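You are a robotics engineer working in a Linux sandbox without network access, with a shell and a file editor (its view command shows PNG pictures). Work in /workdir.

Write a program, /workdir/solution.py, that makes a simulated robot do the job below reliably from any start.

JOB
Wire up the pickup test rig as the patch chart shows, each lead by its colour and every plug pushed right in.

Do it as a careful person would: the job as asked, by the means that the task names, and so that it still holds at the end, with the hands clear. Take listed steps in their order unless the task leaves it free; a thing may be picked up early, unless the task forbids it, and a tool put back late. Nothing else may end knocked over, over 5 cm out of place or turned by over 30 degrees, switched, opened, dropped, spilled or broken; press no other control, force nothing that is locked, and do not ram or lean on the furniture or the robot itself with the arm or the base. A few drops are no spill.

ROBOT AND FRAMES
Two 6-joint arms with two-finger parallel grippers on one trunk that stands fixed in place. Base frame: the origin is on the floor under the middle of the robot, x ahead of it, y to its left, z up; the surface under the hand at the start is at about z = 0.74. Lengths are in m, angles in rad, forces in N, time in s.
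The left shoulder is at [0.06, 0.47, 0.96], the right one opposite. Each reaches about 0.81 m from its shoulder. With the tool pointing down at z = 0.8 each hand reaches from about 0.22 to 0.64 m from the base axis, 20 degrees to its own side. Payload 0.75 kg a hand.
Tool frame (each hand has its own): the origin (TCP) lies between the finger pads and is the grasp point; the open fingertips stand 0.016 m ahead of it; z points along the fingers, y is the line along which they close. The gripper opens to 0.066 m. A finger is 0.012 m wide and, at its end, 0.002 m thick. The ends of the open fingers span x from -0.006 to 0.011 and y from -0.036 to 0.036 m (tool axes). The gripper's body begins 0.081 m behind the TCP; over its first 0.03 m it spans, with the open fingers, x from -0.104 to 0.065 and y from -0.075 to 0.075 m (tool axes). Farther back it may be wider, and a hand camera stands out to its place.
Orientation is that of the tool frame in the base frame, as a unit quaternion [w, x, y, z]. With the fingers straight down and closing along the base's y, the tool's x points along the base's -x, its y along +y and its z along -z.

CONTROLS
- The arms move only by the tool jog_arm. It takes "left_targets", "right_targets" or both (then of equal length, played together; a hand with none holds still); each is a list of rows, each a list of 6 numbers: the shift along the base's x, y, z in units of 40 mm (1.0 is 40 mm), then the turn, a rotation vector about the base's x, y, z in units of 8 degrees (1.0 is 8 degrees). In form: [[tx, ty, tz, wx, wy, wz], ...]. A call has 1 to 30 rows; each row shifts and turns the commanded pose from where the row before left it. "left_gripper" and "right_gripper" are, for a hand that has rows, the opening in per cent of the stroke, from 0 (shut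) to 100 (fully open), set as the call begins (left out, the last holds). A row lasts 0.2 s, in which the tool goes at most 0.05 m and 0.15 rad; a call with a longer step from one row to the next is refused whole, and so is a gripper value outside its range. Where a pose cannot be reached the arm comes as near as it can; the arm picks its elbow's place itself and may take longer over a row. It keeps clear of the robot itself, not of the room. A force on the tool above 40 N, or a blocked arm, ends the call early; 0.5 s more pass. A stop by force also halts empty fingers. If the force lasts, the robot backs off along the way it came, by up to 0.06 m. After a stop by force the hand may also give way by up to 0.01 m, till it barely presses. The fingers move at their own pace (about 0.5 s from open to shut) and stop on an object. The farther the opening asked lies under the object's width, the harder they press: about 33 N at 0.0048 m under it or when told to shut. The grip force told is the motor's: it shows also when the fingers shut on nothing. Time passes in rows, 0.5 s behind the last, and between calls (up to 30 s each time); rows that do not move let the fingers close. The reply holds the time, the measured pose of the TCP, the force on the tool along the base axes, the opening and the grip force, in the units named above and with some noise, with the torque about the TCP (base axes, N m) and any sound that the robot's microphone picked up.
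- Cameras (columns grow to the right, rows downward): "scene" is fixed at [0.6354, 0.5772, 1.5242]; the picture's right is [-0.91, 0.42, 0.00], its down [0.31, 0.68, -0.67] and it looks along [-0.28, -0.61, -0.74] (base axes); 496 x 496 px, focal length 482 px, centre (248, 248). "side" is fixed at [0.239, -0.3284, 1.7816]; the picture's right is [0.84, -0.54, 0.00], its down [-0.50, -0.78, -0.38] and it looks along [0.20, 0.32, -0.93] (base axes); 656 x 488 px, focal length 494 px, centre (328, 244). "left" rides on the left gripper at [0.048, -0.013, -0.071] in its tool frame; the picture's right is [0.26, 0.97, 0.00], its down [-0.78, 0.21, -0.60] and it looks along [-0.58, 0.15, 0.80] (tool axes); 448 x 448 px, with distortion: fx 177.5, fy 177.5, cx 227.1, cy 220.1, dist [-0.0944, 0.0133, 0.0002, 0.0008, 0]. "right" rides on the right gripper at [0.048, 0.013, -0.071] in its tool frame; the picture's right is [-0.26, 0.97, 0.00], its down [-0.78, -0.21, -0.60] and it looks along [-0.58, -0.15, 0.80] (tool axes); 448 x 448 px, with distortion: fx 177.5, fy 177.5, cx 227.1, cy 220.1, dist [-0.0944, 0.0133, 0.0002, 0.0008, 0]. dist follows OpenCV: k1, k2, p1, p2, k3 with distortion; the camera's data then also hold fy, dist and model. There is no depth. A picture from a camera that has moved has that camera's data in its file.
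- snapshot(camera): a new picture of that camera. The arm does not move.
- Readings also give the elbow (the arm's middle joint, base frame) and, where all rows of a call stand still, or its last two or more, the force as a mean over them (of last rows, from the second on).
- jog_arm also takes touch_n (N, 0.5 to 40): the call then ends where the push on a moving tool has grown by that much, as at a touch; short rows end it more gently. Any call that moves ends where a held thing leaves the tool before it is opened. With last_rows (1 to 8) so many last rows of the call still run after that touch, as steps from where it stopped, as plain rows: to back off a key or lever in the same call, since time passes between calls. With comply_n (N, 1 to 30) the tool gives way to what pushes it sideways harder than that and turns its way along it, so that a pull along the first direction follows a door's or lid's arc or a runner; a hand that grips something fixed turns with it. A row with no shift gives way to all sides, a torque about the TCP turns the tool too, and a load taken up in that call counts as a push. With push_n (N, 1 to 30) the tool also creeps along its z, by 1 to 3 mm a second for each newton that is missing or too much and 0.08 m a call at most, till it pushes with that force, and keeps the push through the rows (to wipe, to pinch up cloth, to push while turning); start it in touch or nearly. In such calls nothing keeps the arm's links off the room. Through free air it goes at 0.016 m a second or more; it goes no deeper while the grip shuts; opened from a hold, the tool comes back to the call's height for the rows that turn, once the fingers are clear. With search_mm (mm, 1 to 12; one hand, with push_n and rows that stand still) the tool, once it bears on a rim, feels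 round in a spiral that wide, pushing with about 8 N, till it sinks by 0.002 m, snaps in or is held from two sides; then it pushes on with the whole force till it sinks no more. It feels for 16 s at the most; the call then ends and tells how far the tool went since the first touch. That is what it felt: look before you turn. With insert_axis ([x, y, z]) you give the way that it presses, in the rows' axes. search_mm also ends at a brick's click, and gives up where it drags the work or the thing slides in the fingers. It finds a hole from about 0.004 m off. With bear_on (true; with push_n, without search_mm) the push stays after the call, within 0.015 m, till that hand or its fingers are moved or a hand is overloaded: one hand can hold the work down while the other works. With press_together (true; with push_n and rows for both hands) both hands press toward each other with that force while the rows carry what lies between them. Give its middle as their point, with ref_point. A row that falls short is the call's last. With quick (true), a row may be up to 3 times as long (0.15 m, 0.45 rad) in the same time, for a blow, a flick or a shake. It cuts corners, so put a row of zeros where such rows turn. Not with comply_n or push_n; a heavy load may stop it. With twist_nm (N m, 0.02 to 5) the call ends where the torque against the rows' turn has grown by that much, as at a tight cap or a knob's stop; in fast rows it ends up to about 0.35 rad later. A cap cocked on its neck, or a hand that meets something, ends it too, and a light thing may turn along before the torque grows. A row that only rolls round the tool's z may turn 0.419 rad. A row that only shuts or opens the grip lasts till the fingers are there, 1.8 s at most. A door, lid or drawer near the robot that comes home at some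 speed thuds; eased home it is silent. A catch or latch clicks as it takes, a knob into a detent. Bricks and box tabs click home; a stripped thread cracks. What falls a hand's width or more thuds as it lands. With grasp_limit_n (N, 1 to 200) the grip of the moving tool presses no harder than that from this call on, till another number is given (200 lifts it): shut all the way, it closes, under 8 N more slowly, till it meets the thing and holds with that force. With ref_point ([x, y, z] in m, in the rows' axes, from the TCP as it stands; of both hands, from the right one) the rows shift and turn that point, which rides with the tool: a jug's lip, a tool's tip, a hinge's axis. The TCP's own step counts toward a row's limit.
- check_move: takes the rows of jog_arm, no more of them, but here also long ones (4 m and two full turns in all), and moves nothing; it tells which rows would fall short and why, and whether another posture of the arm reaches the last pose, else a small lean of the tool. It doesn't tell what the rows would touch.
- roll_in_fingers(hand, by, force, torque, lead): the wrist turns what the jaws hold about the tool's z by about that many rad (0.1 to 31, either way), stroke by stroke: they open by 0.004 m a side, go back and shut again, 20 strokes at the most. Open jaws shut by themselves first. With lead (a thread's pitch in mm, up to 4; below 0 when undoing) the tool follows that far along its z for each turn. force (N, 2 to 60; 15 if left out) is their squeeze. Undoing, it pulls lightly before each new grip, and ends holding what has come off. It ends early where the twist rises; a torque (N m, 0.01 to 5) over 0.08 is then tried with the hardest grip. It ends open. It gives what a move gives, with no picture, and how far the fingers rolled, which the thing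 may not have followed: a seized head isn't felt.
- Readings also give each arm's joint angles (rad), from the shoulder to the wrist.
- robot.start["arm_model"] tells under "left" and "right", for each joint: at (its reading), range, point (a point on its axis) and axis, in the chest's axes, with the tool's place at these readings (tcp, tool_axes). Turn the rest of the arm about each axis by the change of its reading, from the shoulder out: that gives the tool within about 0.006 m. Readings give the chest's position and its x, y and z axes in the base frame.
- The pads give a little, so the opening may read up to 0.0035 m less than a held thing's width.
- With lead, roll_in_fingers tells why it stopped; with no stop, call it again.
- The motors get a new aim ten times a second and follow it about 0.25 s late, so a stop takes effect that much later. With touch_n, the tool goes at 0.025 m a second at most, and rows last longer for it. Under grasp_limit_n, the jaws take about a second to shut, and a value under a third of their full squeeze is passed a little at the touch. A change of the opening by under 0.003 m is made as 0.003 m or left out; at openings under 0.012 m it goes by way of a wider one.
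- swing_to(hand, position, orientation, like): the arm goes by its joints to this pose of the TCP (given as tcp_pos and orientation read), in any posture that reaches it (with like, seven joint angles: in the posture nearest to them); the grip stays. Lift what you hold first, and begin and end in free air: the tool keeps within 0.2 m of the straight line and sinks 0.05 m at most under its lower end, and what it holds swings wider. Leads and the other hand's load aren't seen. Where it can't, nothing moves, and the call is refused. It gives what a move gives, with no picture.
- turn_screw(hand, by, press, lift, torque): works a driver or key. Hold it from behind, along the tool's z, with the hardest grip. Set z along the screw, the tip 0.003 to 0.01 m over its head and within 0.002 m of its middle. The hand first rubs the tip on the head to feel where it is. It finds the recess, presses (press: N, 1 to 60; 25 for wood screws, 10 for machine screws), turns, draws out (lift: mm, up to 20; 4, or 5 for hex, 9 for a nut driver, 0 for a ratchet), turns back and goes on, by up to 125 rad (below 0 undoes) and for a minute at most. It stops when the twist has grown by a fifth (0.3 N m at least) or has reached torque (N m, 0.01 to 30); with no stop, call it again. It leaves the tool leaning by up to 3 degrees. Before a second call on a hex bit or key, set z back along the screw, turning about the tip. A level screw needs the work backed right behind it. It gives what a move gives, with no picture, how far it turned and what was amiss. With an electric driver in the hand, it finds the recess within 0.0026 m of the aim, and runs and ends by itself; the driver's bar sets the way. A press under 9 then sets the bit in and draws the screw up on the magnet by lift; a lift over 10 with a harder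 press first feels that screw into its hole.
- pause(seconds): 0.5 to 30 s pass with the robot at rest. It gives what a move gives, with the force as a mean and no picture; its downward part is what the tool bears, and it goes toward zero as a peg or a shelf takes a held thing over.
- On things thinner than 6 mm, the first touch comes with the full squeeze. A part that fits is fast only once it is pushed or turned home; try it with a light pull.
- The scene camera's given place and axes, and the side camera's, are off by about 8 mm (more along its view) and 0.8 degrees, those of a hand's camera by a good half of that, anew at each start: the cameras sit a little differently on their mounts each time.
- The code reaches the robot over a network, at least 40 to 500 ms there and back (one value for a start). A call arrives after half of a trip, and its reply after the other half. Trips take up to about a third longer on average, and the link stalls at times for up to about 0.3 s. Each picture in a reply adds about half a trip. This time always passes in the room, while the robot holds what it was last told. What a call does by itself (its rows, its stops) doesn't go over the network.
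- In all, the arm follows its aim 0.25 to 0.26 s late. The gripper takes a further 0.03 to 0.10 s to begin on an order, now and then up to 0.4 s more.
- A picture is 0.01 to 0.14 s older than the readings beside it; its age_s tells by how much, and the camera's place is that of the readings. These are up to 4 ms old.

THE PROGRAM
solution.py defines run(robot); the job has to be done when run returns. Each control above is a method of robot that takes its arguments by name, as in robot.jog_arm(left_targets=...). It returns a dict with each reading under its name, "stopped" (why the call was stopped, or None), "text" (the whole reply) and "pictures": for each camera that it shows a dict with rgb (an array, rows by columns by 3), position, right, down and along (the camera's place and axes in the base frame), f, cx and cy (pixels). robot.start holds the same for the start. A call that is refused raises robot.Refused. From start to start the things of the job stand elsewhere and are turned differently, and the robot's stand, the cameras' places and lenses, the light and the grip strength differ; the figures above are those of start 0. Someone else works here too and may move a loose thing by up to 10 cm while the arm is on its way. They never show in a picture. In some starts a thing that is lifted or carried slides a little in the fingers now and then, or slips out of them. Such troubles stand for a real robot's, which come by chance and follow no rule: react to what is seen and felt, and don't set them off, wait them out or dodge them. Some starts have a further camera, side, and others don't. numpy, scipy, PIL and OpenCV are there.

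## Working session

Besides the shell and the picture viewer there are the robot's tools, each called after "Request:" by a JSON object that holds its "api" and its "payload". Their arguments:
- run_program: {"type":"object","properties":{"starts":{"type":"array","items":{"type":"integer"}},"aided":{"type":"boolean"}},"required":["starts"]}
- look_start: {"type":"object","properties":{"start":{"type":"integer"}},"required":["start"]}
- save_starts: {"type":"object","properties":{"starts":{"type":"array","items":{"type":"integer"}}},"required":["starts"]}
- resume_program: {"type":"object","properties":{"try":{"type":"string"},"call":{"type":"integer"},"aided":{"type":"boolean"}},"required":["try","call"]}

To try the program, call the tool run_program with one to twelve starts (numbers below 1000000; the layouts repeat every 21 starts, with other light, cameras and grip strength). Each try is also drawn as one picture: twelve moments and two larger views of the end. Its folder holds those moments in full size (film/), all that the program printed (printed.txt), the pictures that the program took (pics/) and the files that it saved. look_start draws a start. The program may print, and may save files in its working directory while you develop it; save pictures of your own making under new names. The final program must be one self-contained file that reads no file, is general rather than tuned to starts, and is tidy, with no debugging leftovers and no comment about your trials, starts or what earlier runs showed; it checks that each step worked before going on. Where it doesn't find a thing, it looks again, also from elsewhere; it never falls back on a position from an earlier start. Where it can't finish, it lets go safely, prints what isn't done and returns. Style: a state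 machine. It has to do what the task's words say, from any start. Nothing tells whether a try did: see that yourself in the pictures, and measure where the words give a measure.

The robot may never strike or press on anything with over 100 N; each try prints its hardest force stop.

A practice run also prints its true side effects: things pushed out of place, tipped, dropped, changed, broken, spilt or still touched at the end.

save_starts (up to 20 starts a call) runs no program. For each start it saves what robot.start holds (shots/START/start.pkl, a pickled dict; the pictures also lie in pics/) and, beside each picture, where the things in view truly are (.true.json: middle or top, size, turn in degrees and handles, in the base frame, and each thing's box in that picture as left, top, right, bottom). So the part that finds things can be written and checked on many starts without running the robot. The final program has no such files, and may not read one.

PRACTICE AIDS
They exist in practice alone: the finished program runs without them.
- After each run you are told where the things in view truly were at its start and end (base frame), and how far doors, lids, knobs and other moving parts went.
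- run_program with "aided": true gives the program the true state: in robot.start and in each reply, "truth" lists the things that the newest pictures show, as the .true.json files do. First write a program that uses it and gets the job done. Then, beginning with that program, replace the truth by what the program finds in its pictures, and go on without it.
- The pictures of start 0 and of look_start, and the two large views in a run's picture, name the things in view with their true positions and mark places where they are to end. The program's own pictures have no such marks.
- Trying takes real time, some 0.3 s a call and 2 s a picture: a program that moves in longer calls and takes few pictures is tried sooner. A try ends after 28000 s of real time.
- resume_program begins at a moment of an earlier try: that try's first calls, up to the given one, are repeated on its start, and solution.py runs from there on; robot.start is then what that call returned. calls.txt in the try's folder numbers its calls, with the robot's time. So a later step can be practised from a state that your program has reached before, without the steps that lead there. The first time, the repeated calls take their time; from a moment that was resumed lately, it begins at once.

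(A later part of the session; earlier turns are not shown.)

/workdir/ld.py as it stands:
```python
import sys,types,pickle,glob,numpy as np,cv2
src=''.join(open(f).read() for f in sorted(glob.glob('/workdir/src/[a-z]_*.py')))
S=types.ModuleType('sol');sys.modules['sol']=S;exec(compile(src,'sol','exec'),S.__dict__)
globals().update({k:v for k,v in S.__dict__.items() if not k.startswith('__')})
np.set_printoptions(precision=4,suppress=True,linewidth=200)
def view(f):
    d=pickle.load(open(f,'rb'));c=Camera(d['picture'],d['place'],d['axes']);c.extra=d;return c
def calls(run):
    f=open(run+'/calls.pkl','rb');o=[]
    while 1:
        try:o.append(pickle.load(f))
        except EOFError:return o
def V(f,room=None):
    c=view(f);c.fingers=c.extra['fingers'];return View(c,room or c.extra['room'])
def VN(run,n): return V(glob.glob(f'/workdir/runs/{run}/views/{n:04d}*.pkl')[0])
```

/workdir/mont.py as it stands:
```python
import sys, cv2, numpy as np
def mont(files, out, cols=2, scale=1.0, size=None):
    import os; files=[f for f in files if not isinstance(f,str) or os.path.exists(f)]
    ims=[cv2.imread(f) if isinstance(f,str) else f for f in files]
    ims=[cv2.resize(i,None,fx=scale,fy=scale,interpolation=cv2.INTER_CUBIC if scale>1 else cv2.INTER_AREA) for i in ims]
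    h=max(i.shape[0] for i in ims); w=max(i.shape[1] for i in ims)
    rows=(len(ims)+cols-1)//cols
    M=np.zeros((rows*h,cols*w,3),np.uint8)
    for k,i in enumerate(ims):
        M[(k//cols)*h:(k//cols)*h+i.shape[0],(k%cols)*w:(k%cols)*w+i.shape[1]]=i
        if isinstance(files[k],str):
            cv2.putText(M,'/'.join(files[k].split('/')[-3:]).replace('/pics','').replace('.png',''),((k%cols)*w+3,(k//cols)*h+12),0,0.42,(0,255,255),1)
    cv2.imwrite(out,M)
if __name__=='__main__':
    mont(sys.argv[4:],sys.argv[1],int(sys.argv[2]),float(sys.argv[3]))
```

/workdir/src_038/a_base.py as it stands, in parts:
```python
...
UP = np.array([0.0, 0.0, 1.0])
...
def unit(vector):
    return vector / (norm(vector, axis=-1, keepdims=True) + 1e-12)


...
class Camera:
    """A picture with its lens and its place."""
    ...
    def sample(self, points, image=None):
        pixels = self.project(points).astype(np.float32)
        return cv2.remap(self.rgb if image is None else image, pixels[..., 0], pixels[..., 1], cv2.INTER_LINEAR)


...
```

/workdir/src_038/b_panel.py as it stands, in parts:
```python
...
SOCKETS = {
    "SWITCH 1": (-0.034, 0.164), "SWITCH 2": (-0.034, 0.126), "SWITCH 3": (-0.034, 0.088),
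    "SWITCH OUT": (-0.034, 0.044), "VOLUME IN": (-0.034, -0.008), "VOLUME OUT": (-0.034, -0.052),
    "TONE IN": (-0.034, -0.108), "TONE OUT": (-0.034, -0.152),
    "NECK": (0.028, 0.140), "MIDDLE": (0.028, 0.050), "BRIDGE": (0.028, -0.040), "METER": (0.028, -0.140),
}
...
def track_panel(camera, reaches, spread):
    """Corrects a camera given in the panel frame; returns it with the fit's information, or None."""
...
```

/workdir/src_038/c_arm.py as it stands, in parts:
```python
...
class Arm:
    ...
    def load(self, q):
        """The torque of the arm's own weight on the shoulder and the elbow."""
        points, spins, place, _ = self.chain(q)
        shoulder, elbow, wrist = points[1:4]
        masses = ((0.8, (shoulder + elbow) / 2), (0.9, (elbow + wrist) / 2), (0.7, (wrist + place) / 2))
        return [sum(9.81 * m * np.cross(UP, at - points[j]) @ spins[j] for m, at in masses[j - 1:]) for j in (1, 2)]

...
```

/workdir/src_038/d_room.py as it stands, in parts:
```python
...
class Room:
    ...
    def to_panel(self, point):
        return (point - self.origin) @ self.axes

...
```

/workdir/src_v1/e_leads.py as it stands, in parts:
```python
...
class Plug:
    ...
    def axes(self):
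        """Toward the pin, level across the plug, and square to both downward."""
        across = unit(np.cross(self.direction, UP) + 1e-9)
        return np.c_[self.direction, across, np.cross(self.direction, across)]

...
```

```bash
cd /workdir && python3 - <<'E'
import glob,cv2,numpy as np
from mont import mont
sel=[(63,257,'aim'),(63,317,'aim'),(60,489,'aim'),(60,801,'aim'),(63,731,'aim'),(66,410,'aim'),(63,339,'standing'),(60,517,'standing'),(60,852,'standing'),(63,745,'standing'),(66,0,'x'),(66,0,'x')]
ims=[]
g=sorted(glob.glob('runs/039_start66/views/04*green_standing.png')); print(g)
for s,n,t in sel:
    fs=glob.glob(f'runs/039_start{s}/views/{n:04d}_*{t}.png') or [g.pop(0)]
    im=cv2.imread(fs[0])[40:290,100:360]
    im=cv2.resize(im,None,fx=1.5,fy=1.5,interpolation=cv2.INTER_CUBIC)
    cv2.putText(im,fs[0][14:],(3,14),0,0.45,(0,255,255),1)
    ims.append(im)
mont(ims,'/tmp/m.png',4,1)
E
grep -v checkpoint runs/039_start66/log.txt | awk -F'[][]' '$2>=409 && $2<=505' | grep "REGRIP\|standing\|SNAP\|STUCK\|SEATED\|== aim\|PINERR" | cut -c1-120;  grep -v checkpoint runs/039_start60/log.txt | awk -F'[][]' '$2>=488 && $2<=531' | grep "push \|REGRIP\|standing\|SNAP\|STUCK\|SEATED\|cords\|PINERR" | cut -c1-120; grep -v checkpoint runs/039_start63/log.txt | awk -F'[][]' '$2>=730 && $2<=746' | grep "push \|REGRIP\|standing\|SNAP\|STUCK\|SEATED\|cords\|PINERR" | cut -c1-120
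```

```text
['runs/039_start66/views/0422_green_standing.png', 'runs/039_start66/views/0424_green_standing.png', 'runs/039_start66/views/0437_green_standing.png', 'runs/039_start66/views/0439_green_standing.png', 'runs/039_start66/views/0453_green_standing.png', 'runs/039_start66/views/0480_green_standing.png', 'runs/039_start66/views/0482_green_standing.png']
[409] == aim green SWITCH OUT right t 892.9 real 1482 cpu 51 19:42:20
[416] PINERR right [0.2 0.3 0. ] drift 0.1 learnt [1.2 0.2 0. ] pecks 1
[419] SNAP SWITCH OUT attempt 1
[422] standing 5.5
[424] standing 5.2
[427] REGRIP right 7 0.011
[434] STUCK SWITCH OUT attempt 1
[437] standing 3.0
[439] standing 3.5
[443] REGRIP right 7 0.011
[450] STUCK SWITCH OUT attempt 2
[453] standing 2.5
[467] == aim green VOLUME IN right t 1032.1 real 1859 cpu 56 19:48:37
[473] PINERR right [-0.5 -0.5  0. ] drift -0.3 learnt [1.1 0.1 0. ] pecks 1
[477] SNAP VOLUME IN attempt 1
[480] standing 0
[480] SEATED VOLUME IN attempt 1
[482] standing 2.3
[482] SEATED SWITCH OUT attempt 3
[489] cords {'green': -11}
[493] push 4 0 0.2 0 at [ 0.7  0.1 -0.9] rot [-0.1 -0.4 -0.2] [-4.  0.  8.] False 
[496] push 4 0 0.2 0 at [-0.5 -0.1 -0.9] rot [-0.2 -0.4 -0.1] [-6. -2.  9.] False 
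[499] push 4 0 0.2 0 at [ 1.5 -0.6 -1.5] rot [ 0.  -0.5 -0.2] [-3. -1.  7.] False 
[502] push 4 0 0.2 0 at [-3.9 -0.5 -1.1] rot [-0.2 -0.5 -0.2] [-4. -1.  8.] False 
[505] push 4 0 0.2 0 at [ 2.7 -0.7 -4.4] rot [-0.1 -0.2 -0.2] [-1. -1.  5.] False 
[506] push 5 1 0.4 0 at [ 2.5 -1.  -5.2] rot [ 0.3  0.3 -0.1] [11.  4. -2.] False 
[507] push 7 1 0.6 1 at [ 1.5 -0.9 -8.1] rot [-0.   0.4 -0.3] [13.  6. -4.] False 
[507] PINERR right [ 2.2 -0.6  0. ] drift -1.9 learnt [1.2 0.4 0.3] pecks 5
[507] == push green SWITCH OUT right t 1059.7 real 2004 cpu 52 19:51:26
[508] push 9 1 1.0 0 at [ 1.6 -1.1 -9.3] rot [ 0.1  0.1 -0.1] [15.  8. -2.] False 
[509] push 17 1 2.1 0 at [ 1.1 -1.4 -9.7] rot [ 0.7  0.6 -0.3] [16.  8.  7.] False 
[510] push 19 3 3.0 2 at [  0.6  -1.1 -10.2] rot [ 0.1  0.3 -0.3] [16.  9.  9.] False 
[511] push 20 3 3.7 3 at [  0.4  -1.2 -10.7] rot [ 0.1  0.3 -0.3] [14. 10. 10.] False 
[512] push 22 3 4.2 4 at [ -0.1  -1.  -11.4] rot [ 0.4  0.3 -0.1] [11.  8. 13.] False 
[513] push 24 3 4.8 4 at [ -1.6  -1.  -14. ] rot [0.  0.5 0. ] [ 7.  9. 15.] False 
[514] STUCK SWITCH OUT attempt 1
[517] standing 3.8
[520] standing 0
[524] REGRIP right 75 0.011
[524] == push green SWITCH OUT right t 1109.4 real 2131 cpu 53 19:53:33
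[525] push 9 1 0.5 0 at [ -0.6  -1.6 -13.8] rot [-0.4  0.1  0.3] [-7.  5. 12.] False 
[526] push 17 1 1.0 0 at [ -4.   -1.5 -19.7] rot [-0.6  1.2  0.5] [-3.  1. 16.] True 
[527] SNAP SWITCH OUT attempt 1
[530] standing 2.0
[530] SEATED SWITCH OUT attempt 1
[731] cords {'yellow': 6}
[737] push 4 0 0.2 0 at [ 0.6  0.4 -4.6] rot [-0.2 -0.3  0. ] [-4. -3.  8.] False 
[738] push 5 1 0.2 0 at [ 0.8  0.  -8.2] rot [0.4 0.3 0. ] [ 7.  7. -4.] False 
[738] PINERR right [0.6 0.  0. ] drift 0.2 learnt [1.  0.7 0.3] pecks 1
[738] == push yellow TONE IN right t 1717.0 real 3108 cpu 79 20:09:47
[739] push 9 1 0.4 0 at [  1.    0.2 -10.2] rot [0.4 0.3 0. ] [8. 7. 0.] False 
[740] push 17 1 0.5 0 at [ -0.1   0.1 -11.5] rot [ 0.6  0.7 -0.1] [9. 7. 8.] False 
[741] push 19 3 1.3 2 at [ -0.6   0.1 -13.9] rot [ 0.5  0.6 -0.3] [15. 10.  6.] True 
[742] SNAP TONE IN attempt 1
[745] standing 1.0
[745] SEATED TONE IN attempt 1
```

View /tmp/m.png

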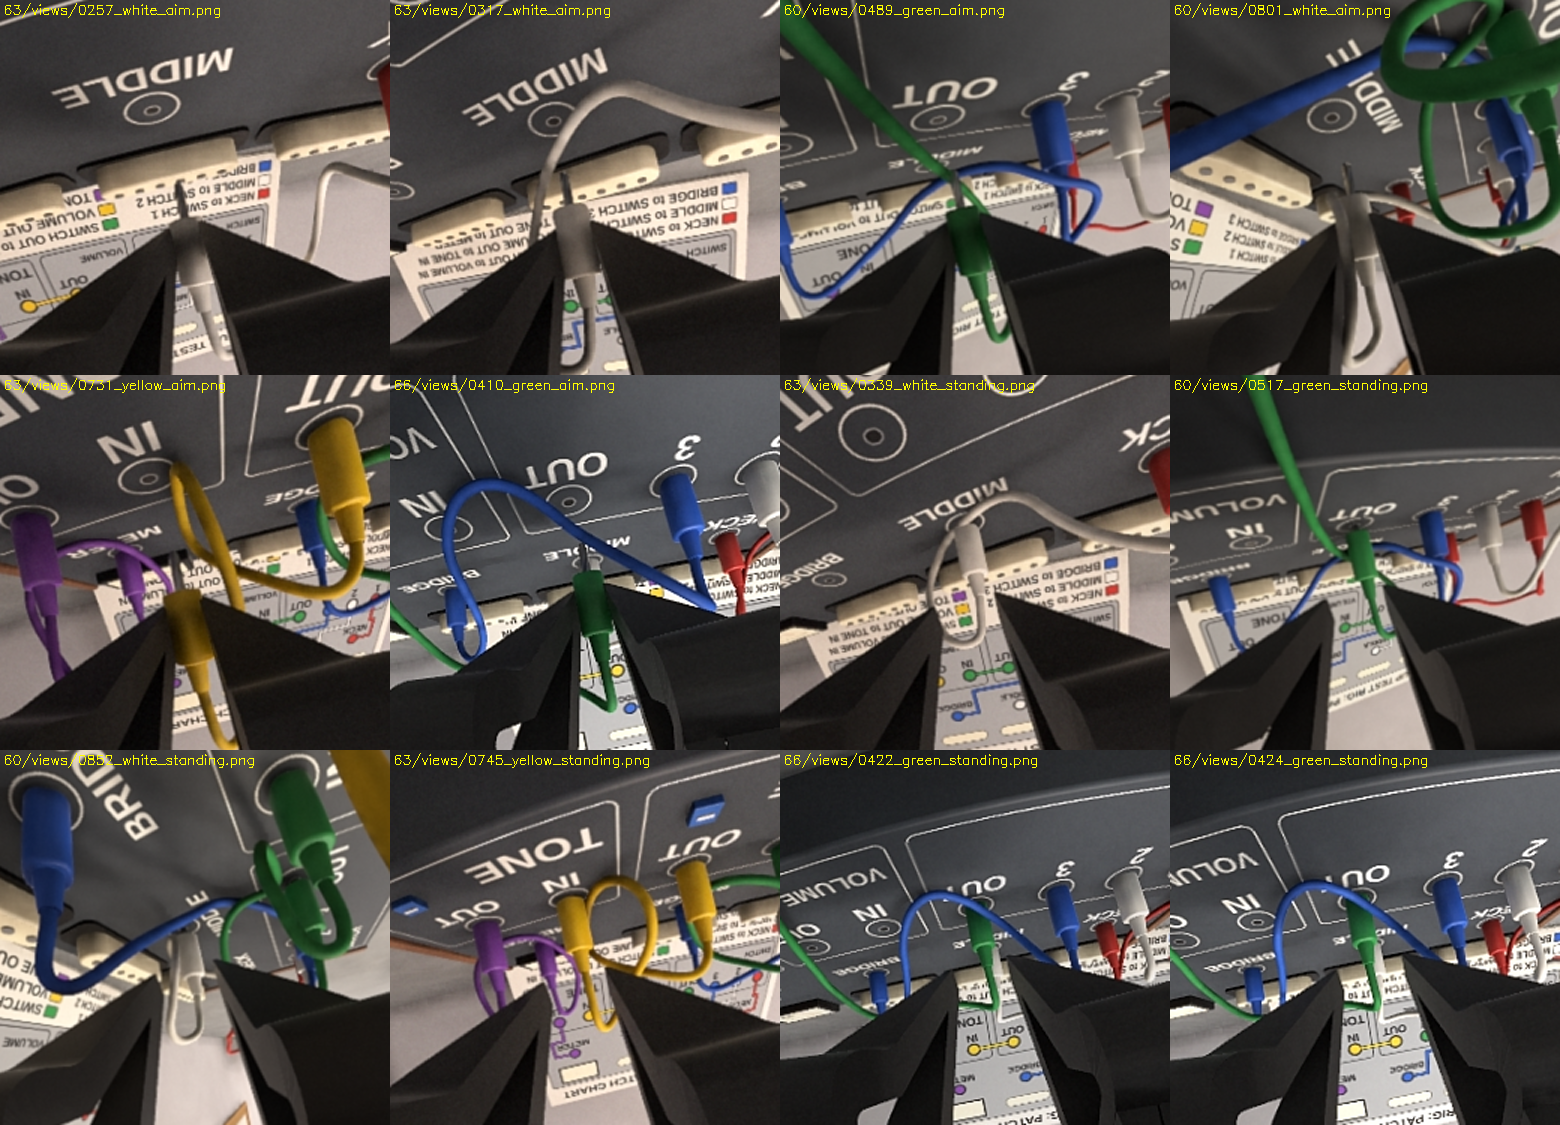

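```bash
cd /workdir && grep -v checkpoint runs/039_start60/log.txt | awk -F'[][]' '$2>=871 && $2<=886' | cut -c1-220; grep -v checkpoint runs/039_start67/log.txt | awk -F'[][]' '$2>=172 && $2<=181' | cut -c1-160; sed -n 1,164p src/h_job.py | cut -c1-150 | sed -n 10,160p; ls runs/039_start60/views | grep "^08[5-9]" | grep png | tr '\n' ' '; ls *.py | tr '\n' ' '
```

```text
[871] == choose white MIDDLE left t 1854.9 real 3745 cpu 89 20:20:28
[871] == find white MIDDLE left t 1854.9 real 3746 cpu 89 20:20:28
[873] guesses []
[876] guesses []
[878] RIG MOVED [ 0.5271 -0.1203  0.7801 -0.002 ] [ 0.5321 -0.1298  0.7801] 0.022740208932060392
[878] guesses []
[879] SETBACK white stopped in row 4 (right hand): the force on the tool passed its limit at 40 N (the readings are from after the stop); the commanded pose is now the measured one 
[879] == recover white MIDDLE right t 1870.6 real 3766 cpu 90 20:20:48
[882] == choose white MIDDLE right t 1874.9 real 3775 cpu 90 20:20:57
[882] == find white MIDDLE right t 1874.9 real 3775 cpu 90 20:20:57
[883] SETBACK white stopped in row 3 (right hand): the force on the tool passed its limit at 40 N (the readings are from after the stop); the commanded pose is now the measured one 
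[883] == recover white MIDDLE right t 1876.0 real 3777 cpu 90 20:20:59
[886] == choose white MIDDLE right t 1880.3 real 3786 cpu 90 20:21:08
[886] == find white MIDDLE right t 1880.3 real 3786 cpu 90 20:21:08
[172] push 9 1 0.6 0 at [-3.2 -0.2 -9.7] rot [-0.4 -0.1  0.7] [-5.  3. 12.] False 
[173] push 17 1 0.8 0 at [ -4.1   0.1 -10. ] rot [-0.5  0.3  0.8] [-1.  2. 17.] False 
[174] push 19 3 1.5 2 at [ -4.1   0.3 -10.9] rot [-0.7  0.2  1. ] [-3.  2. 19.] False 
[175] push 20 3 1.9 3 at [ -4.8   0.3 -11.8] rot [-0.4  0.1  1.1] [-5.  2. 21.] False 
[176] SETBACK white stopped in row 21 (right hand): the force on the tool passed its limit at 40 N (the readings are from after the stop); the commanded pose is
[176] == recover white SWITCH 2 right t 391.4 real 603 cpu 16 19:27:15
[176] == release white SWITCH 2 right t 391.4 real 603 cpu 16 19:27:15
[176] SNAP SWITCH 2 attempt 1
[178] == inspect white SWITCH 2 right t 394.9 real 609 cpu 16 19:27:21
[179] standing 2.0
[179] SEATED SWITCH 2 attempt 1
[179] == choose white SWITCH 2 right t 394.9 real 610 cpu 16 19:27:23
[179] == find white SWITCH 2 right t 394.9 real 610 cpu 16 19:27:23
[181] guesses ['<[-113.1  125.3  -36. ] yaw -143 dip 0.0 s 0.91>']
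SURVEY_SPOTS = ((-0.05, 0.31), (-0.05, -0.31), (0.13, 0.32), (0.13, -0.32), (-0.17, 0.1), (-0.17, -0.1),
                (0, 0.1), (0, -0.1), (-0.15, 0.42), (-0.15, -0.42), (0.05, 0.48), (0.05, -0.48))
PATIENCE, MOST_ATTEMPTS, MOST_SETBACKS = 5, 15, 60
LANDING_X = -0.16
HOME_GAP = 0.0012
FAILED_FITS = (ValueError, IndexError, cv2.error)


class Job:
    """The state machine: each state is a method that returns the next state."""

    def __init__(self, robot):
        self.link = Link(robot)
        self.arms = [Arm(self.link, "left"), Arm(self.link, "right")]
        self.calibration = Calibration(self.arms, TABLE_HEIGHT)
        self.room = Room(TABLE_HEIGHT)
        self.generator = np.random.default_rng(0)
        self.arm, self.parked, self.setbacks = self.arms[1], set(), 0
        self.wiring, self.plugged, self.last_seen, self.snapped, self.home = {}, {}, {}, set(), set()
        self.attempts, self.rests = Counter(), defaultdict(list)
        self.task = self.colour = self.socket = self.planners = self.planner = None
        self.views = self.plugs = self.plug = self.grasp = self.rest = None
        self.held = self.yaw = self.landing = self.insertion = None
        self.side = self.flights = self.mishaps = 0
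        self.letdowns, self.setback = [], None

    def run(self, state):
        while state:
            trace(self, state)
            try:
                state = state()
            except (Setback, self.link.robot.Refused, *FAILED_FITS) as setback:
                say('SETBACK', self.colour, setback, __import__('traceback').format_exc() if isinstance(setback, FAILED_FITS) else '')
                self.setback, self.setbacks, self.mishaps = setback, self.setbacks + 1, self.mishaps + 1
                state = self.recover if self.setbacks < MOST_SETBACKS + 5 else None
        missing = [name for name in SOCKETS if name not in self.home]
        if missing:
            print("Not done: no plug is seated in " + ", ".join(missing) + ".")

    # ---- helpers

    def noise(self):
        """Noise for the plans' costs that grows with each attempt, so that a failed way is not simply repeated."""
        return min(0.3 * (self.attempts[self.task] - 1), 1.0) * self.generator.random()

    def travel(self, goal, opening=None, step=0.035, allowed=None):
        arm = self.arm
        if goal is None:
            raise Setback("the hand's goal is out of reach")
        width = max(arm.reading("gripper_width"), (opening or 0) / 100 * STROKE)
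        cargo = [(*self.held.at(along), 0.003) for along in (0.01, PIN_TIP - 0.003)] if self.held else ()
        path = self.room.route(arm, arm.joints, goal, width, step, cargo, allowed)
        if path is None:
            raise Setback("found no free way for the hand")
        arm.follow(path, opening=opening, still=1)

    def park(self):
        arm = self.arm
        if arm not in self.parked:
            self.travel(arm.inverse(np.array([0.3, -0.42 * arm.side, 1.03]), leaning(0, 0)), step=0.045)
            self.parked.add(arm)

    def use(self, arm):
        if arm is not self.arm:
            self.park()
        self.arm = arm
        self.parked.discard(arm)

    def look(self):
        camera = self.arm.look()
        if self.calibration.follow_rig(camera):
            say('RIG MOVED', self.calibration.rig, self.room.origin, self.room.yaw)
            self.room.update(self.calibration.rig, self.plugged)
        keep(camera, f'{self.colour}_{TAG()}', fingers=camera.fingers, room=self.room, pose=self.arm.pose)
        return View(camera, self.room)

    def look_at(self, target, distances, arms=None, **wishes):
        """A view of target by the hand that suits it, or None."""
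        for arm in arms or sorted(self.arms, key=lambda arm: norm(target - arm.shoulder) - 0.12 * (arm is self.arm)):
            q = self.room.viewpoint(arm, target, distances, **wishes)
            if q is not None:
                self.use(arm)
                self.travel(q, opening=100)
                return self.look()
        return None

    def look_across(self, plug, sight, arm, distances):
        """A view of a plug that tells how far along the line of sight it is, or None."""
        def slant_cost(slant):
            return 5 * max(0.7 - abs(np.cross(slant, sight) @ plug.direction), 0) + 0.5 * (1 - slant[2])

        return self.look_at(plug.middle, distances, [arm], slant_cost=slant_cost)

    def free_plugs(self, view, colour):
        """The plugs of a lead that a view seems to show outside the sockets, likeliest first."""
        fits, plugs = [lying_plug(view, colour, point) for point in view.blobs(colour)[:5]], []
        for plug in sorted(fits, key=lambda plug: -plug.score):
            if plug.score > 0.45 and all(norm(plug.middle - other.middle) > 0.01 for other in plugs):
                plugs.append(plug)
        return plugs

    def sequel_cost(self, socket):
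        """About what the lead's second plug will cost if its first one goes into this socket."""
        other = next(name for name in self.wiring[self.colour] if name != socket)
        if other in self.plugged:
            return 0
        planner = Planner(self.room.with_plug(socket, self.colour), self.arms, other, socket, self.noise)
        return planner.least_cost + 0.5 * (SOCKETS[socket][0] > SOCKETS[other][0])

    def partner_side(self, plug):
        """1 where the lead's other plug lies beside this one on its left, -1 on its right, else 0."""
        offsets = [(other.middle - plug.middle) @ plug.axes for other in self.plugs]
        return next((np.sign(y) for x, y, _ in offsets if abs(x) < 0.03 and 0.025 < abs(y) < 0.06), 0)

    def side_cost(self, plug, planner):
        """A cord curls to the side where its other plug lay: best toward its other socket or the rig's middle."""
        y = SOCKETS[planner.socket][1]
        other = next(SOCKETS[name][1] for name in self.wiring[self.colour] if name != planner.socket)
        wanted = np.sign(y if abs(y) > 0.13 else y - other)
        return 0 if planner.anchor else 0.75 * (1 - wanted * self.partner_side(plug))

    def turn(self, task):
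        """The round in which a task is due. A plug that stays stuck is tried again after each further plug."""
        if task in self.plugged:
            return max(self.attempts[task] - 1 - (len(self.plugged) - 1 - list(self.plugged).index(task)), 0)
        return self.attempts[task] // PATIENCE

    def least_score(self):
        """How well a plug has to show in the pictures; less with each attempt, since something may lie on it."""
        return max(0.78 - 0.06 * self.attempts[self.task], 0.5)

    def find_socket(self, camera):
        """Where a hand's own picture shows the socket, or None."""
        expected = self.calibration.on_panel(camera)
        for reaches, spread in (((), (0.0015, 0.006)), ((8, 4), (0.003, 0.006)), ((20, 8, 4), (0.01, 0.03))):
            found = track_panel(expected, reaches, spread)
            if found:
                return camera.place + camera.axes @ found[0].axes.T @ (np.r_[SOCKETS[self.socket], 0] - found[0].place)
        return None

    def seen_in_hand(self, view):
        """The held plug as a view shows it, slid along its own axis."""
        pose = self.arm.pose
        seen = self.held.out_of_frame(*pose).refined([view], self.colour, (0.002, 0.0005, 0, 0, 0)).in_frame(*pose)
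        say('inhand', round(seen.score, 2), np.round((seen.middle - self.held.middle) @ self.held.axes * 1000, 1), self.arm.reading('gripper_width'))
        slide = (seen.middle - self.held.middle) @ self.held.direction * (seen.score > 0.7)
        return Plug(self.held.at(slide), self.held.direction, seen.score, self.held.axes[:, 1])

    def landing_spot(self):
        """Where in front of the rig to let a lead's loose end down, so that its cord passes well beside the socket."""
        x, y = SOCKETS[self.socket]
0852_white_standing.png 0856_white_find.png 0858_white_find.png 0860_white_find.png 0862_white_find.png 0864_white_find.png 0867_white_find.png 0869_white_find.png 0873_white_find.png 0876_white_find.png 0878_white_find.png 0888_white_find.png 0890_white_find.png 0892_white_find.png 0894_white_find.png 0896_white_find.png 0899_white_find.png ba.py cam.py crop.py e.py e2.py ed.py exp1.py exp2.py exp3.py exp4.py explib.py final.py final_038.py fr.py fr2.py gp.py kfit.py kin.py lay.py ld.py lib.py mock.py mont.py p1.py p2.py p3.py p4.py p5.py p6.py p7.py panel0.py panel1.py rigview.py rod.py rod2.py rod3.py sd.py sm.py solution.py t1.py t10.py t11.py t12.py t2.py t20.py t21.py t22.py t23.py t24.py t3.py t30.py t31.py t32.py t33.py t34.py t35.py t36.py t37.py t38.py t39.py t4.py t40.py t41.py t42.py t43.py t44.py t45.py t46.py t47.py t48.py t49.py t5.py t50.py t51.py t6.py t7.py t8.py t9.py tr.py undef.py unused.py zoom.py 
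```

```bash
cd /workdir && cat lib.py | head -30; sed -n 1,25p t51.py; python3 - <<'E'
import glob
from mont import mont
mont([f'runs/039_start60/views/{n}_white_find.png' for n in ('0869','0873','0876','0878')],'/tmp/m.png',4,0.85)
E
grep -n "RIG" runs/039_start*/log.txt | cut -c1-150
```

```text
import numpy as np, time, os, sys, pickle
from scipy.spatial.transform import Rotation as Rot
np.set_printoptions(precision=4,suppress=True,linewidth=170)
def Rq(q): return Rot.from_quat([q[1],q[2],q[3],q[0]]).as_matrix()
def rx(a): c,s=np.cos(a),np.sin(a); return np.array([[1,0,0],[0,c,-s],[0,s,c]])
def ry(a): c,s=np.cos(a),np.sin(a); return np.array([[c,0,s],[0,1,0],[-s,0,c]])
def rz(a): c,s=np.cos(a),np.sin(a); return np.array([[c,-s,0],[s,c,0],[0,0,1]])
D=np.radians
DOWN=np.diag([-1.,1,-1])
def ori(yaw,tilt): return rz(D(yaw))@ry(-D(tilt))@DOWN
def pick_ori(yaw,tilt): return ori(yaw,tilt)@rz(np.pi)
SH={'left':np.array([.06,.47,.96]),'right':np.array([.06,-.47,.96])}
SG={'left':-1,'right':1}
L1=np.hypot(.0596,.3);A1=np.arctan2(.0596,.3);L2=.3;L3=.1997
def fk(h,q):
    s=SG[h]
    R=rz(s*q[0])@ry(q[1]); p=SH[h]+R@[.0596,0,.3]
    R=R@ry(q[2]); p=p+R@[0,0,.3]
    R=R@rz(s*q[3])@ry(q[4])@rz(s*q[5])
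    return p+R[:,2]*L3,R
def ik(h,p,R,flip=False):
    s=SG[h]; w=np.array(p)-R[:,2]*L3-SH[h]
    a=np.arctan2(w[1],w[0]); r=np.hypot(w[0],w[1]); d=np.linalg.norm(w)
    c=(d*d-L1*L1-L2*L2)/(2*L1*L2)
    if abs(c)>1: return None
    e=np.arccos(c)
    q1=np.arctan2(r,w[2])-np.arctan2(L2*np.sin(e),L1+L2*np.cos(e))-A1
    q2=e+A1
    M=(rz(a)@ry(q1+q2)).T@R
    q4=np.arccos(np.clip(M[2,2],-1,1)); q3=np.arctan2(M[1,2],M[0,2]); q5=np.arctan2(M[2,1],-M[2,0])
from ld import *
S.say=lambda *a:None
for n in (154,160,191):
    v=VN('037_start38',n);room=v.room
    m,axes,half=room.hard.boxes['chart leg'];place=m-0.105*axes[:,0]
    room.hard.put("foot", np.r_[place[:2], room.table] + 0.02 * axes[:,0], axes, (0.1, 0.213, 0.001))
    v=View(v.camera,room)
    print(n,[(np.round(room.to_panel(p.middle)*1000),round(p.score,2)) for p in Job.free_plugs(None,v,'white')])
runs/039_start60/log.txt:855:[878] RIG MOVED [ 0.5271 -0.1203  0.7801 -0.002 ] [ 0.5321 -0.1298  0.7801] 0.022740208932060392
runs/039_start60/log.txt:904:[955] RIG MOVED [ 0.5289 -0.1177  0.7801 -0.0082] [ 0.5271 -0.1203  0.7801] -0.002044752579478435
runs/039_start66/log.txt:334:[348] RIG MOVED [ 0.4966 -0.0678  0.7814  0.0096] [ 0.4991 -0.0684  0.7814] -0.004386671773660883
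```

View /tmp/m.png

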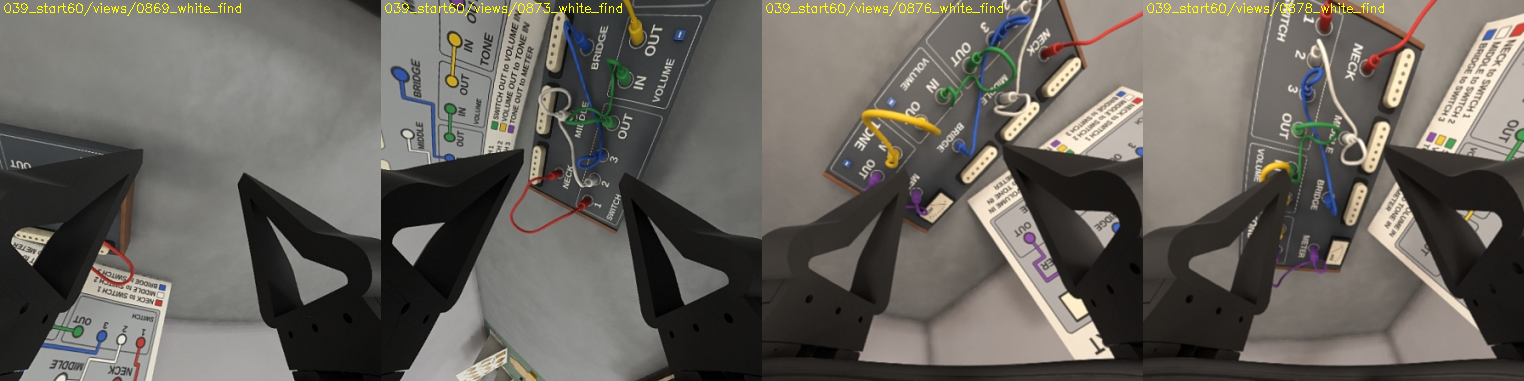

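```bash
cd /workdir && cat ld.py; grep -n "class Room" -A150 src/d_room.py | cut -d- -f2- | cut -c1-150 | sed -n 1,175p
```

```text
import sys,types,pickle,glob,numpy as np,cv2
src=''.join(open(f).read() for f in sorted(glob.glob('/workdir/src/[a-z]_*.py')))
S=types.ModuleType('sol');sys.modules['sol']=S;exec(compile(src,'sol','exec'),S.__dict__)
globals().update({k:v for k,v in S.__dict__.items() if not k.startswith('__')})
np.set_printoptions(precision=4,suppress=True,linewidth=200)
def view(f):
    d=pickle.load(open(f,'rb'));c=Camera(d['picture'],d['place'],d['axes']);c.extra=d;return c
def calls(run):
    f=open(run+'/calls.pkl','rb');o=[]
    while 1:
        try:o.append(pickle.load(f))
        except EOFError:return o
def V(f,room=None):
    c=view(f);c.fingers=c.extra['fingers'];return View(c,room or c.extra['room'])
def VN(run,n): return V(glob.glob(f'/workdir/runs/{run}/views/{n:04d}*.pkl')[0])
29:class Room:
    """What the hands have to keep clear of: hard things, and the space where plugged-in cords stand."""

    def __init__(self, table):
        self.hard, self.soft = Boxes(), Boxes()
        self.hard.put("stand", (-0.2, 0, 0.79), np.eye(3), (0.375, 0.7, 0.05))
        for side in (-1, 1):
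            self.hard.put(f"wall {side}", (0.6, 0.71 * side, 1), np.eye(3), (0.42, 0.1, 0.5))
        self.update(np.array([0.5, -0.07, table + RIG_HEIGHT, 0.0]), {})

    def update(self, rig, plugged):
        """Places the rig and the plugs that stand in it."""
        self.origin, self.axes, self.yaw, self.table = rig[:3], rot_z(rig[3]), rig[3], rig[2] - RIG_HEIGHT
        self.plugged = plugged
        self.loops = [(self.socket(a) + self.socket(b)) / 2 + 0.034 * UP
                      for a, b in combinations(plugged, 2) if plugged[a] == plugged[b]]
        self.hard.put("table", (0.6, 0, self.table - 0.1), np.eye(3), (1, 1, 0.1))
        self.hard.put("rig", self.to_base((0, 0, -RIG_HEIGHT / 2)), self.axes, (*RIG_HALF, RIG_HEIGHT / 2))
        self.hard.put("pickups", self.to_base((0.07, 0, 0.009)), self.axes, (0.022, 0.185, 0.009))
        for number, place in enumerate(TRIMMERS):
            self.hard.put(f"trimmer {number}", self.to_base((*place, 0.003)), self.axes, (0.005, 0.005, 0.003))
        for name in SOCKETS:
            self.hard.boxes.pop(name, None)
            self.soft.boxes.pop(name, None)
            if name in plugged:
                self.hard.put(name, self.socket(name) + 0.02 * UP, self.axes, (0.006, 0.006, 0.02))
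                self.soft.put(name, self.socket(name) + 0.06 * UP, self.axes, (0.03, 0.03, 0.06))

    def add_chart(self, place, axes):
        """The chart's leaning board, the upright leg behind it, and the flat foot under both."""
        yaw = np.arctan2(axes[1, 0], axes[0, 0])
        self.hard.put("chart", place - axes @ (0.008, 0, 0.02), axes, (0.155, 0.215, 0.025))
        self.hard.put("chart leg", place + 0.105 * heading(yaw), rot_z(yaw), (0.02, 0.215, CHART_MIDDLE_HEIGHT))
        self.hard.put("foot", np.r_[place[:2], self.table] + 0.02 * heading(yaw), rot_z(yaw), (0.1, 0.213, 0.001))

    def with_plug(self, socket, colour):
        """The room as it will be with one more plug in."""
        room = deepcopy(self)
        room.update(np.r_[self.origin, self.yaw], {**self.plugged, socket: colour})
        return room

    def to_base(self, point):
        return self.origin + np.asarray(point) @ self.axes.T

    def to_panel(self, point):
        return (point - self.origin) @ self.axes

    def socket(self, name):
        return self.to_base((*SOCKETS[name], 0))

    def level(self, point):
        """The height of the surface under a point."""
        return self.table + RIG_HEIGHT * (abs(self.to_panel(point)[..., :2]) < RIG_HALF).all(-1)

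    def clearance(self, arm, q, width, without=(), cargo=()):
        centres, radii = arm.spheres(q, width, cargo)
        return (self.hard.distance(centres, without) - radii).min()

    def intrusion(self, arm, q, width, without=()):
        """How deep the hand is among the cords, summed over its spheres."""
        centres, radii = arm.spheres(q, width)
        return np.maximum(radii - self.soft.distance(centres, without), 0).sum()

    def snag(self, arm, q):
        """How far the hand's camera or motor, which can hook a cord, is within or under a plugged lead's loop."""
        place, axes = arm.forward(q)
        hooks = place + np.array([(0.054, 0.013 * arm.side, -0.079), (-0.1, 0, -0.111)]) @ axes.T
        offsets = [np.maximum((hook - loop) * (1, 1, 2), (-1, -1, 0)) for hook, loop in product(hooks, self.loops)]
        return max(LOOP_REACH - min(map(norm, offsets), default=1), 0)

    def in_sight(self, eye, target):
        return self.hard.distance(np.linspace(eye, target, 30)[:-2], SOCKETS).min() > 0

    def route(self, arm, start, goal, width, step, cargo=(), allowed=None):
        """The best of some paths that rise, cross over and come down again, or None."""
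        p0, p1 = arm.forward(start)[0], arm.forward(goal)[0]
        least = min(self.clearance(arm, q, width, (), cargo) for q in (start, goal))
        routes = []
        for rise in (None, 0.0, 0.025, 0.05, 0.09, 0.14, 0.2):
            stops = [start, goal]
            if rise is not None:
                height = max(p0[2], p1[2]) + rise
                stops[1:1] = [arm.placed(q, np.r_[p[:2], height]) for q, p in ((start, p0), (goal, p1))]
            if any(arm.slack(q) < -0.05 for q in stops[1:-1]):
                continue
            legs = [(a, b) for a, b in zip(stops, stops[1:]) if abs(a - b).max() > 1e-3]
            path = [q for a, b in legs for q in arm.blend(a, b, step)] or [goal]
            if allowed and not all(allowed(q) for q in path):
                continue
            if min(self.clearance(arm, q, width, (), cargo) for q in path) >= min(least - 0.002, 0.012):
                intrusion = sum(self.intrusion(arm, q, width) for q in path)
                routes.append((len(path) + 40 * intrusion, path))
                if intrusion == 0:
                    break
        return min(routes, key=lambda route: route[0])[1] if routes else None

    def viewpoint(self, arm, target, distances, slant_cost=None):
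        """Joints from which the hand's camera has a free view of target, or None.

        slant_cost rates the direction from target to the camera.
        """
        here, poses = arm.joints, []
        slants = [UP] + [unit(UP + lean * heading(k * np.pi / 4)) for lean in (0.3, 0.6, 1.0) for k in range(8)]
        for distance, slant in product(distances, slants):
            eye = target + distance * slant
            cost = 8 * distance + (slant_cost(slant) if slant_cost else 2 * (1 - slant[2]))
            if not self.in_sight(eye, target):
                continue
            for k in range(12):
                across = unit(np.cross(slant, heading(k * np.pi / 6)))
                axes = np.c_[np.cross(across, -slant), across, -slant] @ rot_y(0.2)
                q = arm.inverse(eye - axes @ arm.mount[0], axes)
                if arm.slack(q) > 0.15:
                    poses.append((cost + 0.25 * norm(q - here), q))
        best_cost, best = np.inf, None
        for cost, q in sorted(poses, key=lambda pose: pose[0]):
            if cost > best_cost:
                break
            if self.clearance(arm, q, STROKE) > 0.02 and norm(arm.forward(q)[0] - target) > 0.05:
                cost += 10 * self.intrusion(arm, q, STROKE) + 30 * self.snag(arm, q)
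                if cost < best_cost:
                    best_cost, best = cost, q
        return best
```

```bash
cd /workdir && cat > t52.py <<'E'
from ld import *
import re
from scipy.ndimage import map_coordinates
S.say=lambda *a:None
rows=[]
for d in sorted(glob.glob('runs/03[79]_start*')):
    L=open(d+'/log.txt').read().split('\n'); sock=None
    for i,l in enumerate(L):
        m=re.match(r'\[(\d+)\] == (inspect|regrip) (\w+) (.+) (left|right) t',l)
        if m: st,sock=m.group(2),m.group(4)
        m=re.match(r'\[(\d+)\] (SNAP|STUCK) ',l)
        if m: sn=m.group(2)
        m=re.match(r'\[(\d+)\] standing (\S+)',l)
        if m and st=='inspect':
            f=glob.glob(f'{d}/views/{int(m.group(1)):04d}_*standing.pkl')[0]
            rows.append((f,f.split('/')[-1].split('_')[1],sock,sn,m.group(2),'not in its' in L[i+1]))
def work(r):
    f,colour,sock,sn,gap,gave=r
    v=V(f);cam=v.camera;room=v.room
    exp=Camera(cam.picture,room.to_panel(cam.place),room.axes.T@cam.axes); exp.fingers=[room.to_panel(x) for x in cam.fingers]
    hole=None
    for reaches, spread in (((), (0.0015, 0.006)), ((8, 4), (0.003, 0.006)), ((20, 8, 4), (0.01, 0.03))):
        found=track_panel(exp,reaches,spread)
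        if found: hole=cam.place+cam.axes@found[0].axes.T@(np.r_[SOCKETS[sock],0]-found[0].place);break
    return r,hole
from multiprocessing import Pool
with Pool(8) as p: out=p.map(work,rows)
pickle.dump(out,open('/tmp/standing.pkl','wb'));print(len(out),sum(h is None for r,h in out))
import collections
print(collections.Counter((r[1]=='white',r[4]) for r,h in out if r[3]=='SNAP').most_common())
print(sorted(collections.Counter(float(r[4]) for r,h in out if r[3]=='STUCK' and r[4]!='False').items()))
print([(r[0][5:],r[2],r[4]) for r,h in out if r[5]])
E
grep -n "def on_panel" -A6 src/*.py | cut -c1-170; nproc; timeout 500 python3 t52.py 2>&1 | tail -8
```

```text
src/c_arm.py:335:    def on_panel(self, camera, rig=None):
src/c_arm.py-336-        rig = self.rig if rig is None else rig
src/c_arm.py-337-        return camera.in_frame(rig[:3], rot_z(rig[3]))
src/c_arm.py-338-
src/c_arm.py-339-    def to_base(self, point):
src/c_arm.py-340-        return self.rig[:3] + rot_z(self.rig[3]) @ point
src/c_arm.py-341-
2
405 0
[((False, '0'), 193), ((False, '0.0'), 26), ((True, '0.0'), 9), ((True, '0.3'), 8), ((False, '0.3'), 7), ((True, '0.5'), 7), ((True, '0'), 6), ((True, '0.7'), 5), ((False, '0.5'), 5), ((True, '2.0'), 4), ((True, '1.0'), 3), ((False, '1.0'), 3), ((False, '0.7'), 2), ((True, '1.7'), 1), ((True, '2.5'), 1), ((False, '4.8'), 1), ((True, '2.3'), 1), ((False, '5.8'), 1), ((True, '1.3'), 1), ((False, '2.0'), 1), ((False, '5.5'), 1)]
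[(0.0, 3), (0.5, 3), (0.7, 1), (1.3, 2), (1.5, 5), (1.7, 2), (2.0, 2), (2.3, 2), (2.5, 4), (2.8, 2), (3.0, 3), (3.3, 3), (3.5, 12), (3.8, 16), (4.0, 6), (4.2, 5), (4.5, 4), (4.8, 10), (5.0, 10), (5.2, 7), (5.5, 4), (5.8, 5), (6.0, 5), (6.2, 2), (8.2, 1)]
[('039_start57/views/0121_red_standing.pkl', 'SWITCH 1', '0.5'), ('039_start60/views/0852_white_standing.pkl', 'MIDDLE', '0'), ('039_start63/views/0296_white_standing.pkl', 'MIDDLE', '0.5'), ('039_start63/views/0339_white_standing.pkl', 'MIDDLE', '0'), ('039_start63/views/0387_white_standing.pkl', 'MIDDLE', '0.0'), ('039_start66/views/0308_blue_standing.pkl', 'SWITCH 3', '0.5')]
```

```bash
cd /workdir && cat > t53.py <<'E'
from ld import *
from scipy.ndimage import map_coordinates
S.say=lambda *a:None
out=pickle.load(open('/tmp/standing.pkl','rb'))
def cover(v,hole):
    cam=v.camera
    side=unit(np.cross(cam.place-hole,UP))
    pts=hole+np.linspace(-0.004,0.004,5)[:,None,None]*side+np.linspace(0.006,0.02,15)[:,None]*UP
    light=v.rgb.mean(-1)
    panel=np.median(light[v.inner_panel&~v.printed])
    bright=cam.sample(pts,(light/panel).astype(np.float32)); sat=cam.sample(pts,v.saturation.astype(np.float32))
    return bright,sat
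res=[]
for r,h in out:
    if r[1]=='white' or r[5] or float(r[4])>0.6 and r[3]=='SNAP':
        v=V(r[0]);b,s=cover(v,h)
        if r[1]=='white': res.append((round(float(np.percentile(b,25)),2),round(float(np.median(b)),2),r[0][5:16],r[0].split('/')[-1][:4],r[2],r[3],r[4]))
        else: print(r[0][5:],r[2:],round(float(np.percentile(s,25)),2))
for x in sorted(res)[:16]: print(x)
print(len(res))
E
timeout 500 python3 t53.py 2>&1 | tail -40; grep -n "def sample" -A8 src/*.py | cut -c1-170;  grep -v checkpoint runs/039_start66/log.txt | awk -F'[][]' '$2>=298 && $2<=335' | grep -v "== \(rec\|cho\|ins\|rel\)"| cut -c1-150
```

```text
037_start37/views/0380_green_standing.pkl ('SWITCH OUT', 'SNAP', '4.8', False) 0.26
037_start41/views/0332_green_standing.pkl ('SWITCH OUT', 'SNAP', '1.0', False) 0.27
037_start42/views/0292_blue_standing.pkl ('SWITCH 3', 'SNAP', '5.8', False) 0.35
039_start57/views/0121_red_standing.pkl ('SWITCH 1', 'STUCK', '0.5', True) 0.02
039_start59/views/0423_green_standing.pkl ('SWITCH OUT', 'SNAP', '1.0', False) 0.24
039_start59/views/0684_yellow_standing.pkl ('VOLUME OUT', 'SNAP', '0.7', False) 0.38
039_start60/views/0530_green_standing.pkl ('SWITCH OUT', 'SNAP', '2.0', False) 0.23
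039_start63/views/0745_yellow_standing.pkl ('TONE IN', 'SNAP', '1.0', False) 0.37
039_start66/views/0308_blue_standing.pkl ('SWITCH 3', 'STUCK', '0.5', True) 0.3
039_start66/views/0422_green_standing.pkl ('SWITCH OUT', 'SNAP', '5.5', False) 0.27
039_start68/views/0361_blue_standing.pkl ('BRIDGE', 'SNAP', '0.7', False) 0.34
(0.47, 1.01, '039_start68', '0149', 'SWITCH 2', 'STUCK', '3.5')
(0.93, 1.24, '039_start61', '0203', 'MIDDLE', 'STUCK', '0.7')
(0.98, 1.12, '037_start43', '0201', 'MIDDLE', 'STUCK', '2.5')
(0.99, 1.49, '039_start63', '0296', 'MIDDLE', 'STUCK', '0.5')
(1.04, 1.12, '037_start33', '0203', 'SWITCH 2', 'STUCK', '5.0')
(1.06, 1.36, '039_start60', '0153', 'SWITCH 2', 'STUCK', '2.8')
(1.11, 1.18, '037_start35', '0173', 'SWITCH 2', 'STUCK', '4.0')
(1.12, 1.2, '037_start44', '0167', 'SWITCH 2', 'STUCK', '3.0')
(1.13, 1.2, '037_start37', '0180', 'SWITCH 2', 'STUCK', '3.5')
(1.14, 1.18, '037_start42', '0147', 'SWITCH 2', 'STUCK', '4.8')
(1.14, 1.19, '039_start63', '0214', 'SWITCH 2', 'STUCK', '5.0')
(1.14, 1.22, '037_start44', '0185', 'SWITCH 2', 'STUCK', '1.5')
(1.14, 1.23, '037_start33', '0218', 'SWITCH 2', 'SNAP', '0.7')
(1.14, 1.23, '039_start65', '0143', 'SWITCH 2', 'SNAP', '0.5')
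(1.15, 1.23, '037_start40', '0156', 'SWITCH 2', 'SNAP', '0.5')
(1.16, 1.29, '037_start44', '0200', 'SWITCH 2', 'SNAP', '0.7')
79
src/a_base.py:121:    def sample(self, points, image=None):
src/a_base.py-122-        pixels = self.project(points).astype(np.float32)
src/a_base.py-123-        return cv2.remap(self.rgb if image is None else image, pixels[..., 0], pixels[..., 1], cv2.INTER_LINEAR)
src/a_base.py-124-
src/a_base.py-125-
src/a_base.py-126-def robust_fit(residuals, start, prior, spread, scales):
src/a_base.py-127-    """Gauss-Newton with outlier weights; returns the parameters, their residuals and information."""
src/a_base.py-128-    x, stiffness = np.array(start, float), np.diag(1 / np.asarray(spread, float) ** 2)
src/a_base.py-129-    for scale in scales:
[298] push 4 0 0.2 0 at [-1.3 -0.1 -2.9] rot [ 0.1 -0.1  0.2] [-1.  0.  6.] False 
[299] push 5 1 0.3 0 at [-2.3  0.  -7.1] rot [-0.3  0.4 -0. ] [-6.  4.  7.] False 
[299] PINERR right [-1.7 -0.   0. ] drift -1.4 learnt [0.8 0.  0. ] pecks 2
[299] == push blue SWITCH 3 right t 635.2 real 988 cpu 35 19:34:06
[300] push 9 1 0.8 0 at [-3.2  0.3 -8.1] rot [-0.6 -0.1  0.3] [-4.  3. 13.] False 
[301] push 17 1 2.4 0 at [-3.5  0.5 -8.7] rot [-0.6  0.2  0.2] [-4.  1. 18.] False 
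[302] push 19 3 3.6 2 at [ -3.4   0.7 -10.4] rot [-0.4  0.5  0.7] [-6.  2. 20.] False 
[303] push 20 3 3.8 3 at [ -3.8   0.5 -12.2] rot [-0.2  0.1  0.1] [-5. -1. 19.] False 
[304] push 22 3 4.4 4 at [ -4.9   0.4 -18.2] rot [-0.2  0.2  0.2] [-3. -3. 18.] False 
[305] STUCK SWITCH 3 attempt 2
[308] standing 0.5
[308] SETBACK blue the plug is not in its socket 
[310] == find blue SWITCH 3 right t 666.9 real 1064 cpu 36 19:35:22
[312] guesses ['<[-123.7  147.4  -36. ] yaw -143 dip -0.0 s 0.95>', '<[-30.8  94.    6. ] yaw -124 dip 0.0 s 0.83>', '<[-30.2 162.2   6. ] yaw 105 dip
[314] plugs ['<[-121.3  141.2  -23.2] yaw -170 dip 43.0 s 0.95>'] ['<[-121.7  141.3  -22.8] yaw -169 dip 42.2 s 0.95>']
[314] == plan blue SWITCH 3 right t 675.2 real 1076 cpu 37 19:35:34
[314] sequels [('SWITCH 3', np.float64(0.7), np.float64(0.2)), ('BRIDGE', np.float64(0.5), np.float64(1.4))] SWITCH 3 point [ 1.7  0.  11.5] side 0 sk
[314] plan 46 2.79 <[-121.7  141.3  -22.8] yaw -169 dip 42.2 s 0.95> left tilt 42 z [ 0.0046 -0.0074 -1.    ] rest None
[314] == measure blue SWITCH 3 right t 675.2 real 1076 cpu 37 19:35:34
[322] measure <[-119.1  142.6  -26.2] yaw -168 dip 42.5 s 0.95> <[-119.2  142.7  -26. ] yaw -169 dip 42.4 s 0.95> shift [0.1 1.  4.2] base [np.float64
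[322] == pick blue SWITCH 3 left t 701.6 real 1102 cpu 38 19:36:00
[325] close passes 1 miss [-0.7  1.  -0.1]
[326] width 0.0113 24.5
[327] inhand 0.9 [-0.1  0.5 -0. ] 0.0113
[327] == take_up blue SWITCH 3 left t 708.6 real 1111 cpu 38 19:36:09
[328] == carry blue SWITCH 3 left t 710.2 real 1114 cpu 38 19:36:12
[328] way 1.4 yaw 7 [ 1.08  0.87  1.19 -0.97  0.99  1.73]
[328] == drape blue SWITCH 3 left t 710.2 real 1114 cpu 38 19:36:12
[328] landing [-160.    8.  -42.]
[332] == aim blue SWITCH 3 left t 721.4 real 1147 cpu 38 19:36:45
[333] hole [-3.5  0.1 -0.3]
[333] cords {}
[333] inhand 0.28 [ 7.6  0.3 -0. ] 0.0102
[333] == feel blue SWITCH 3 left t 721.4 real 1150 cpu 38 19:36:48
```

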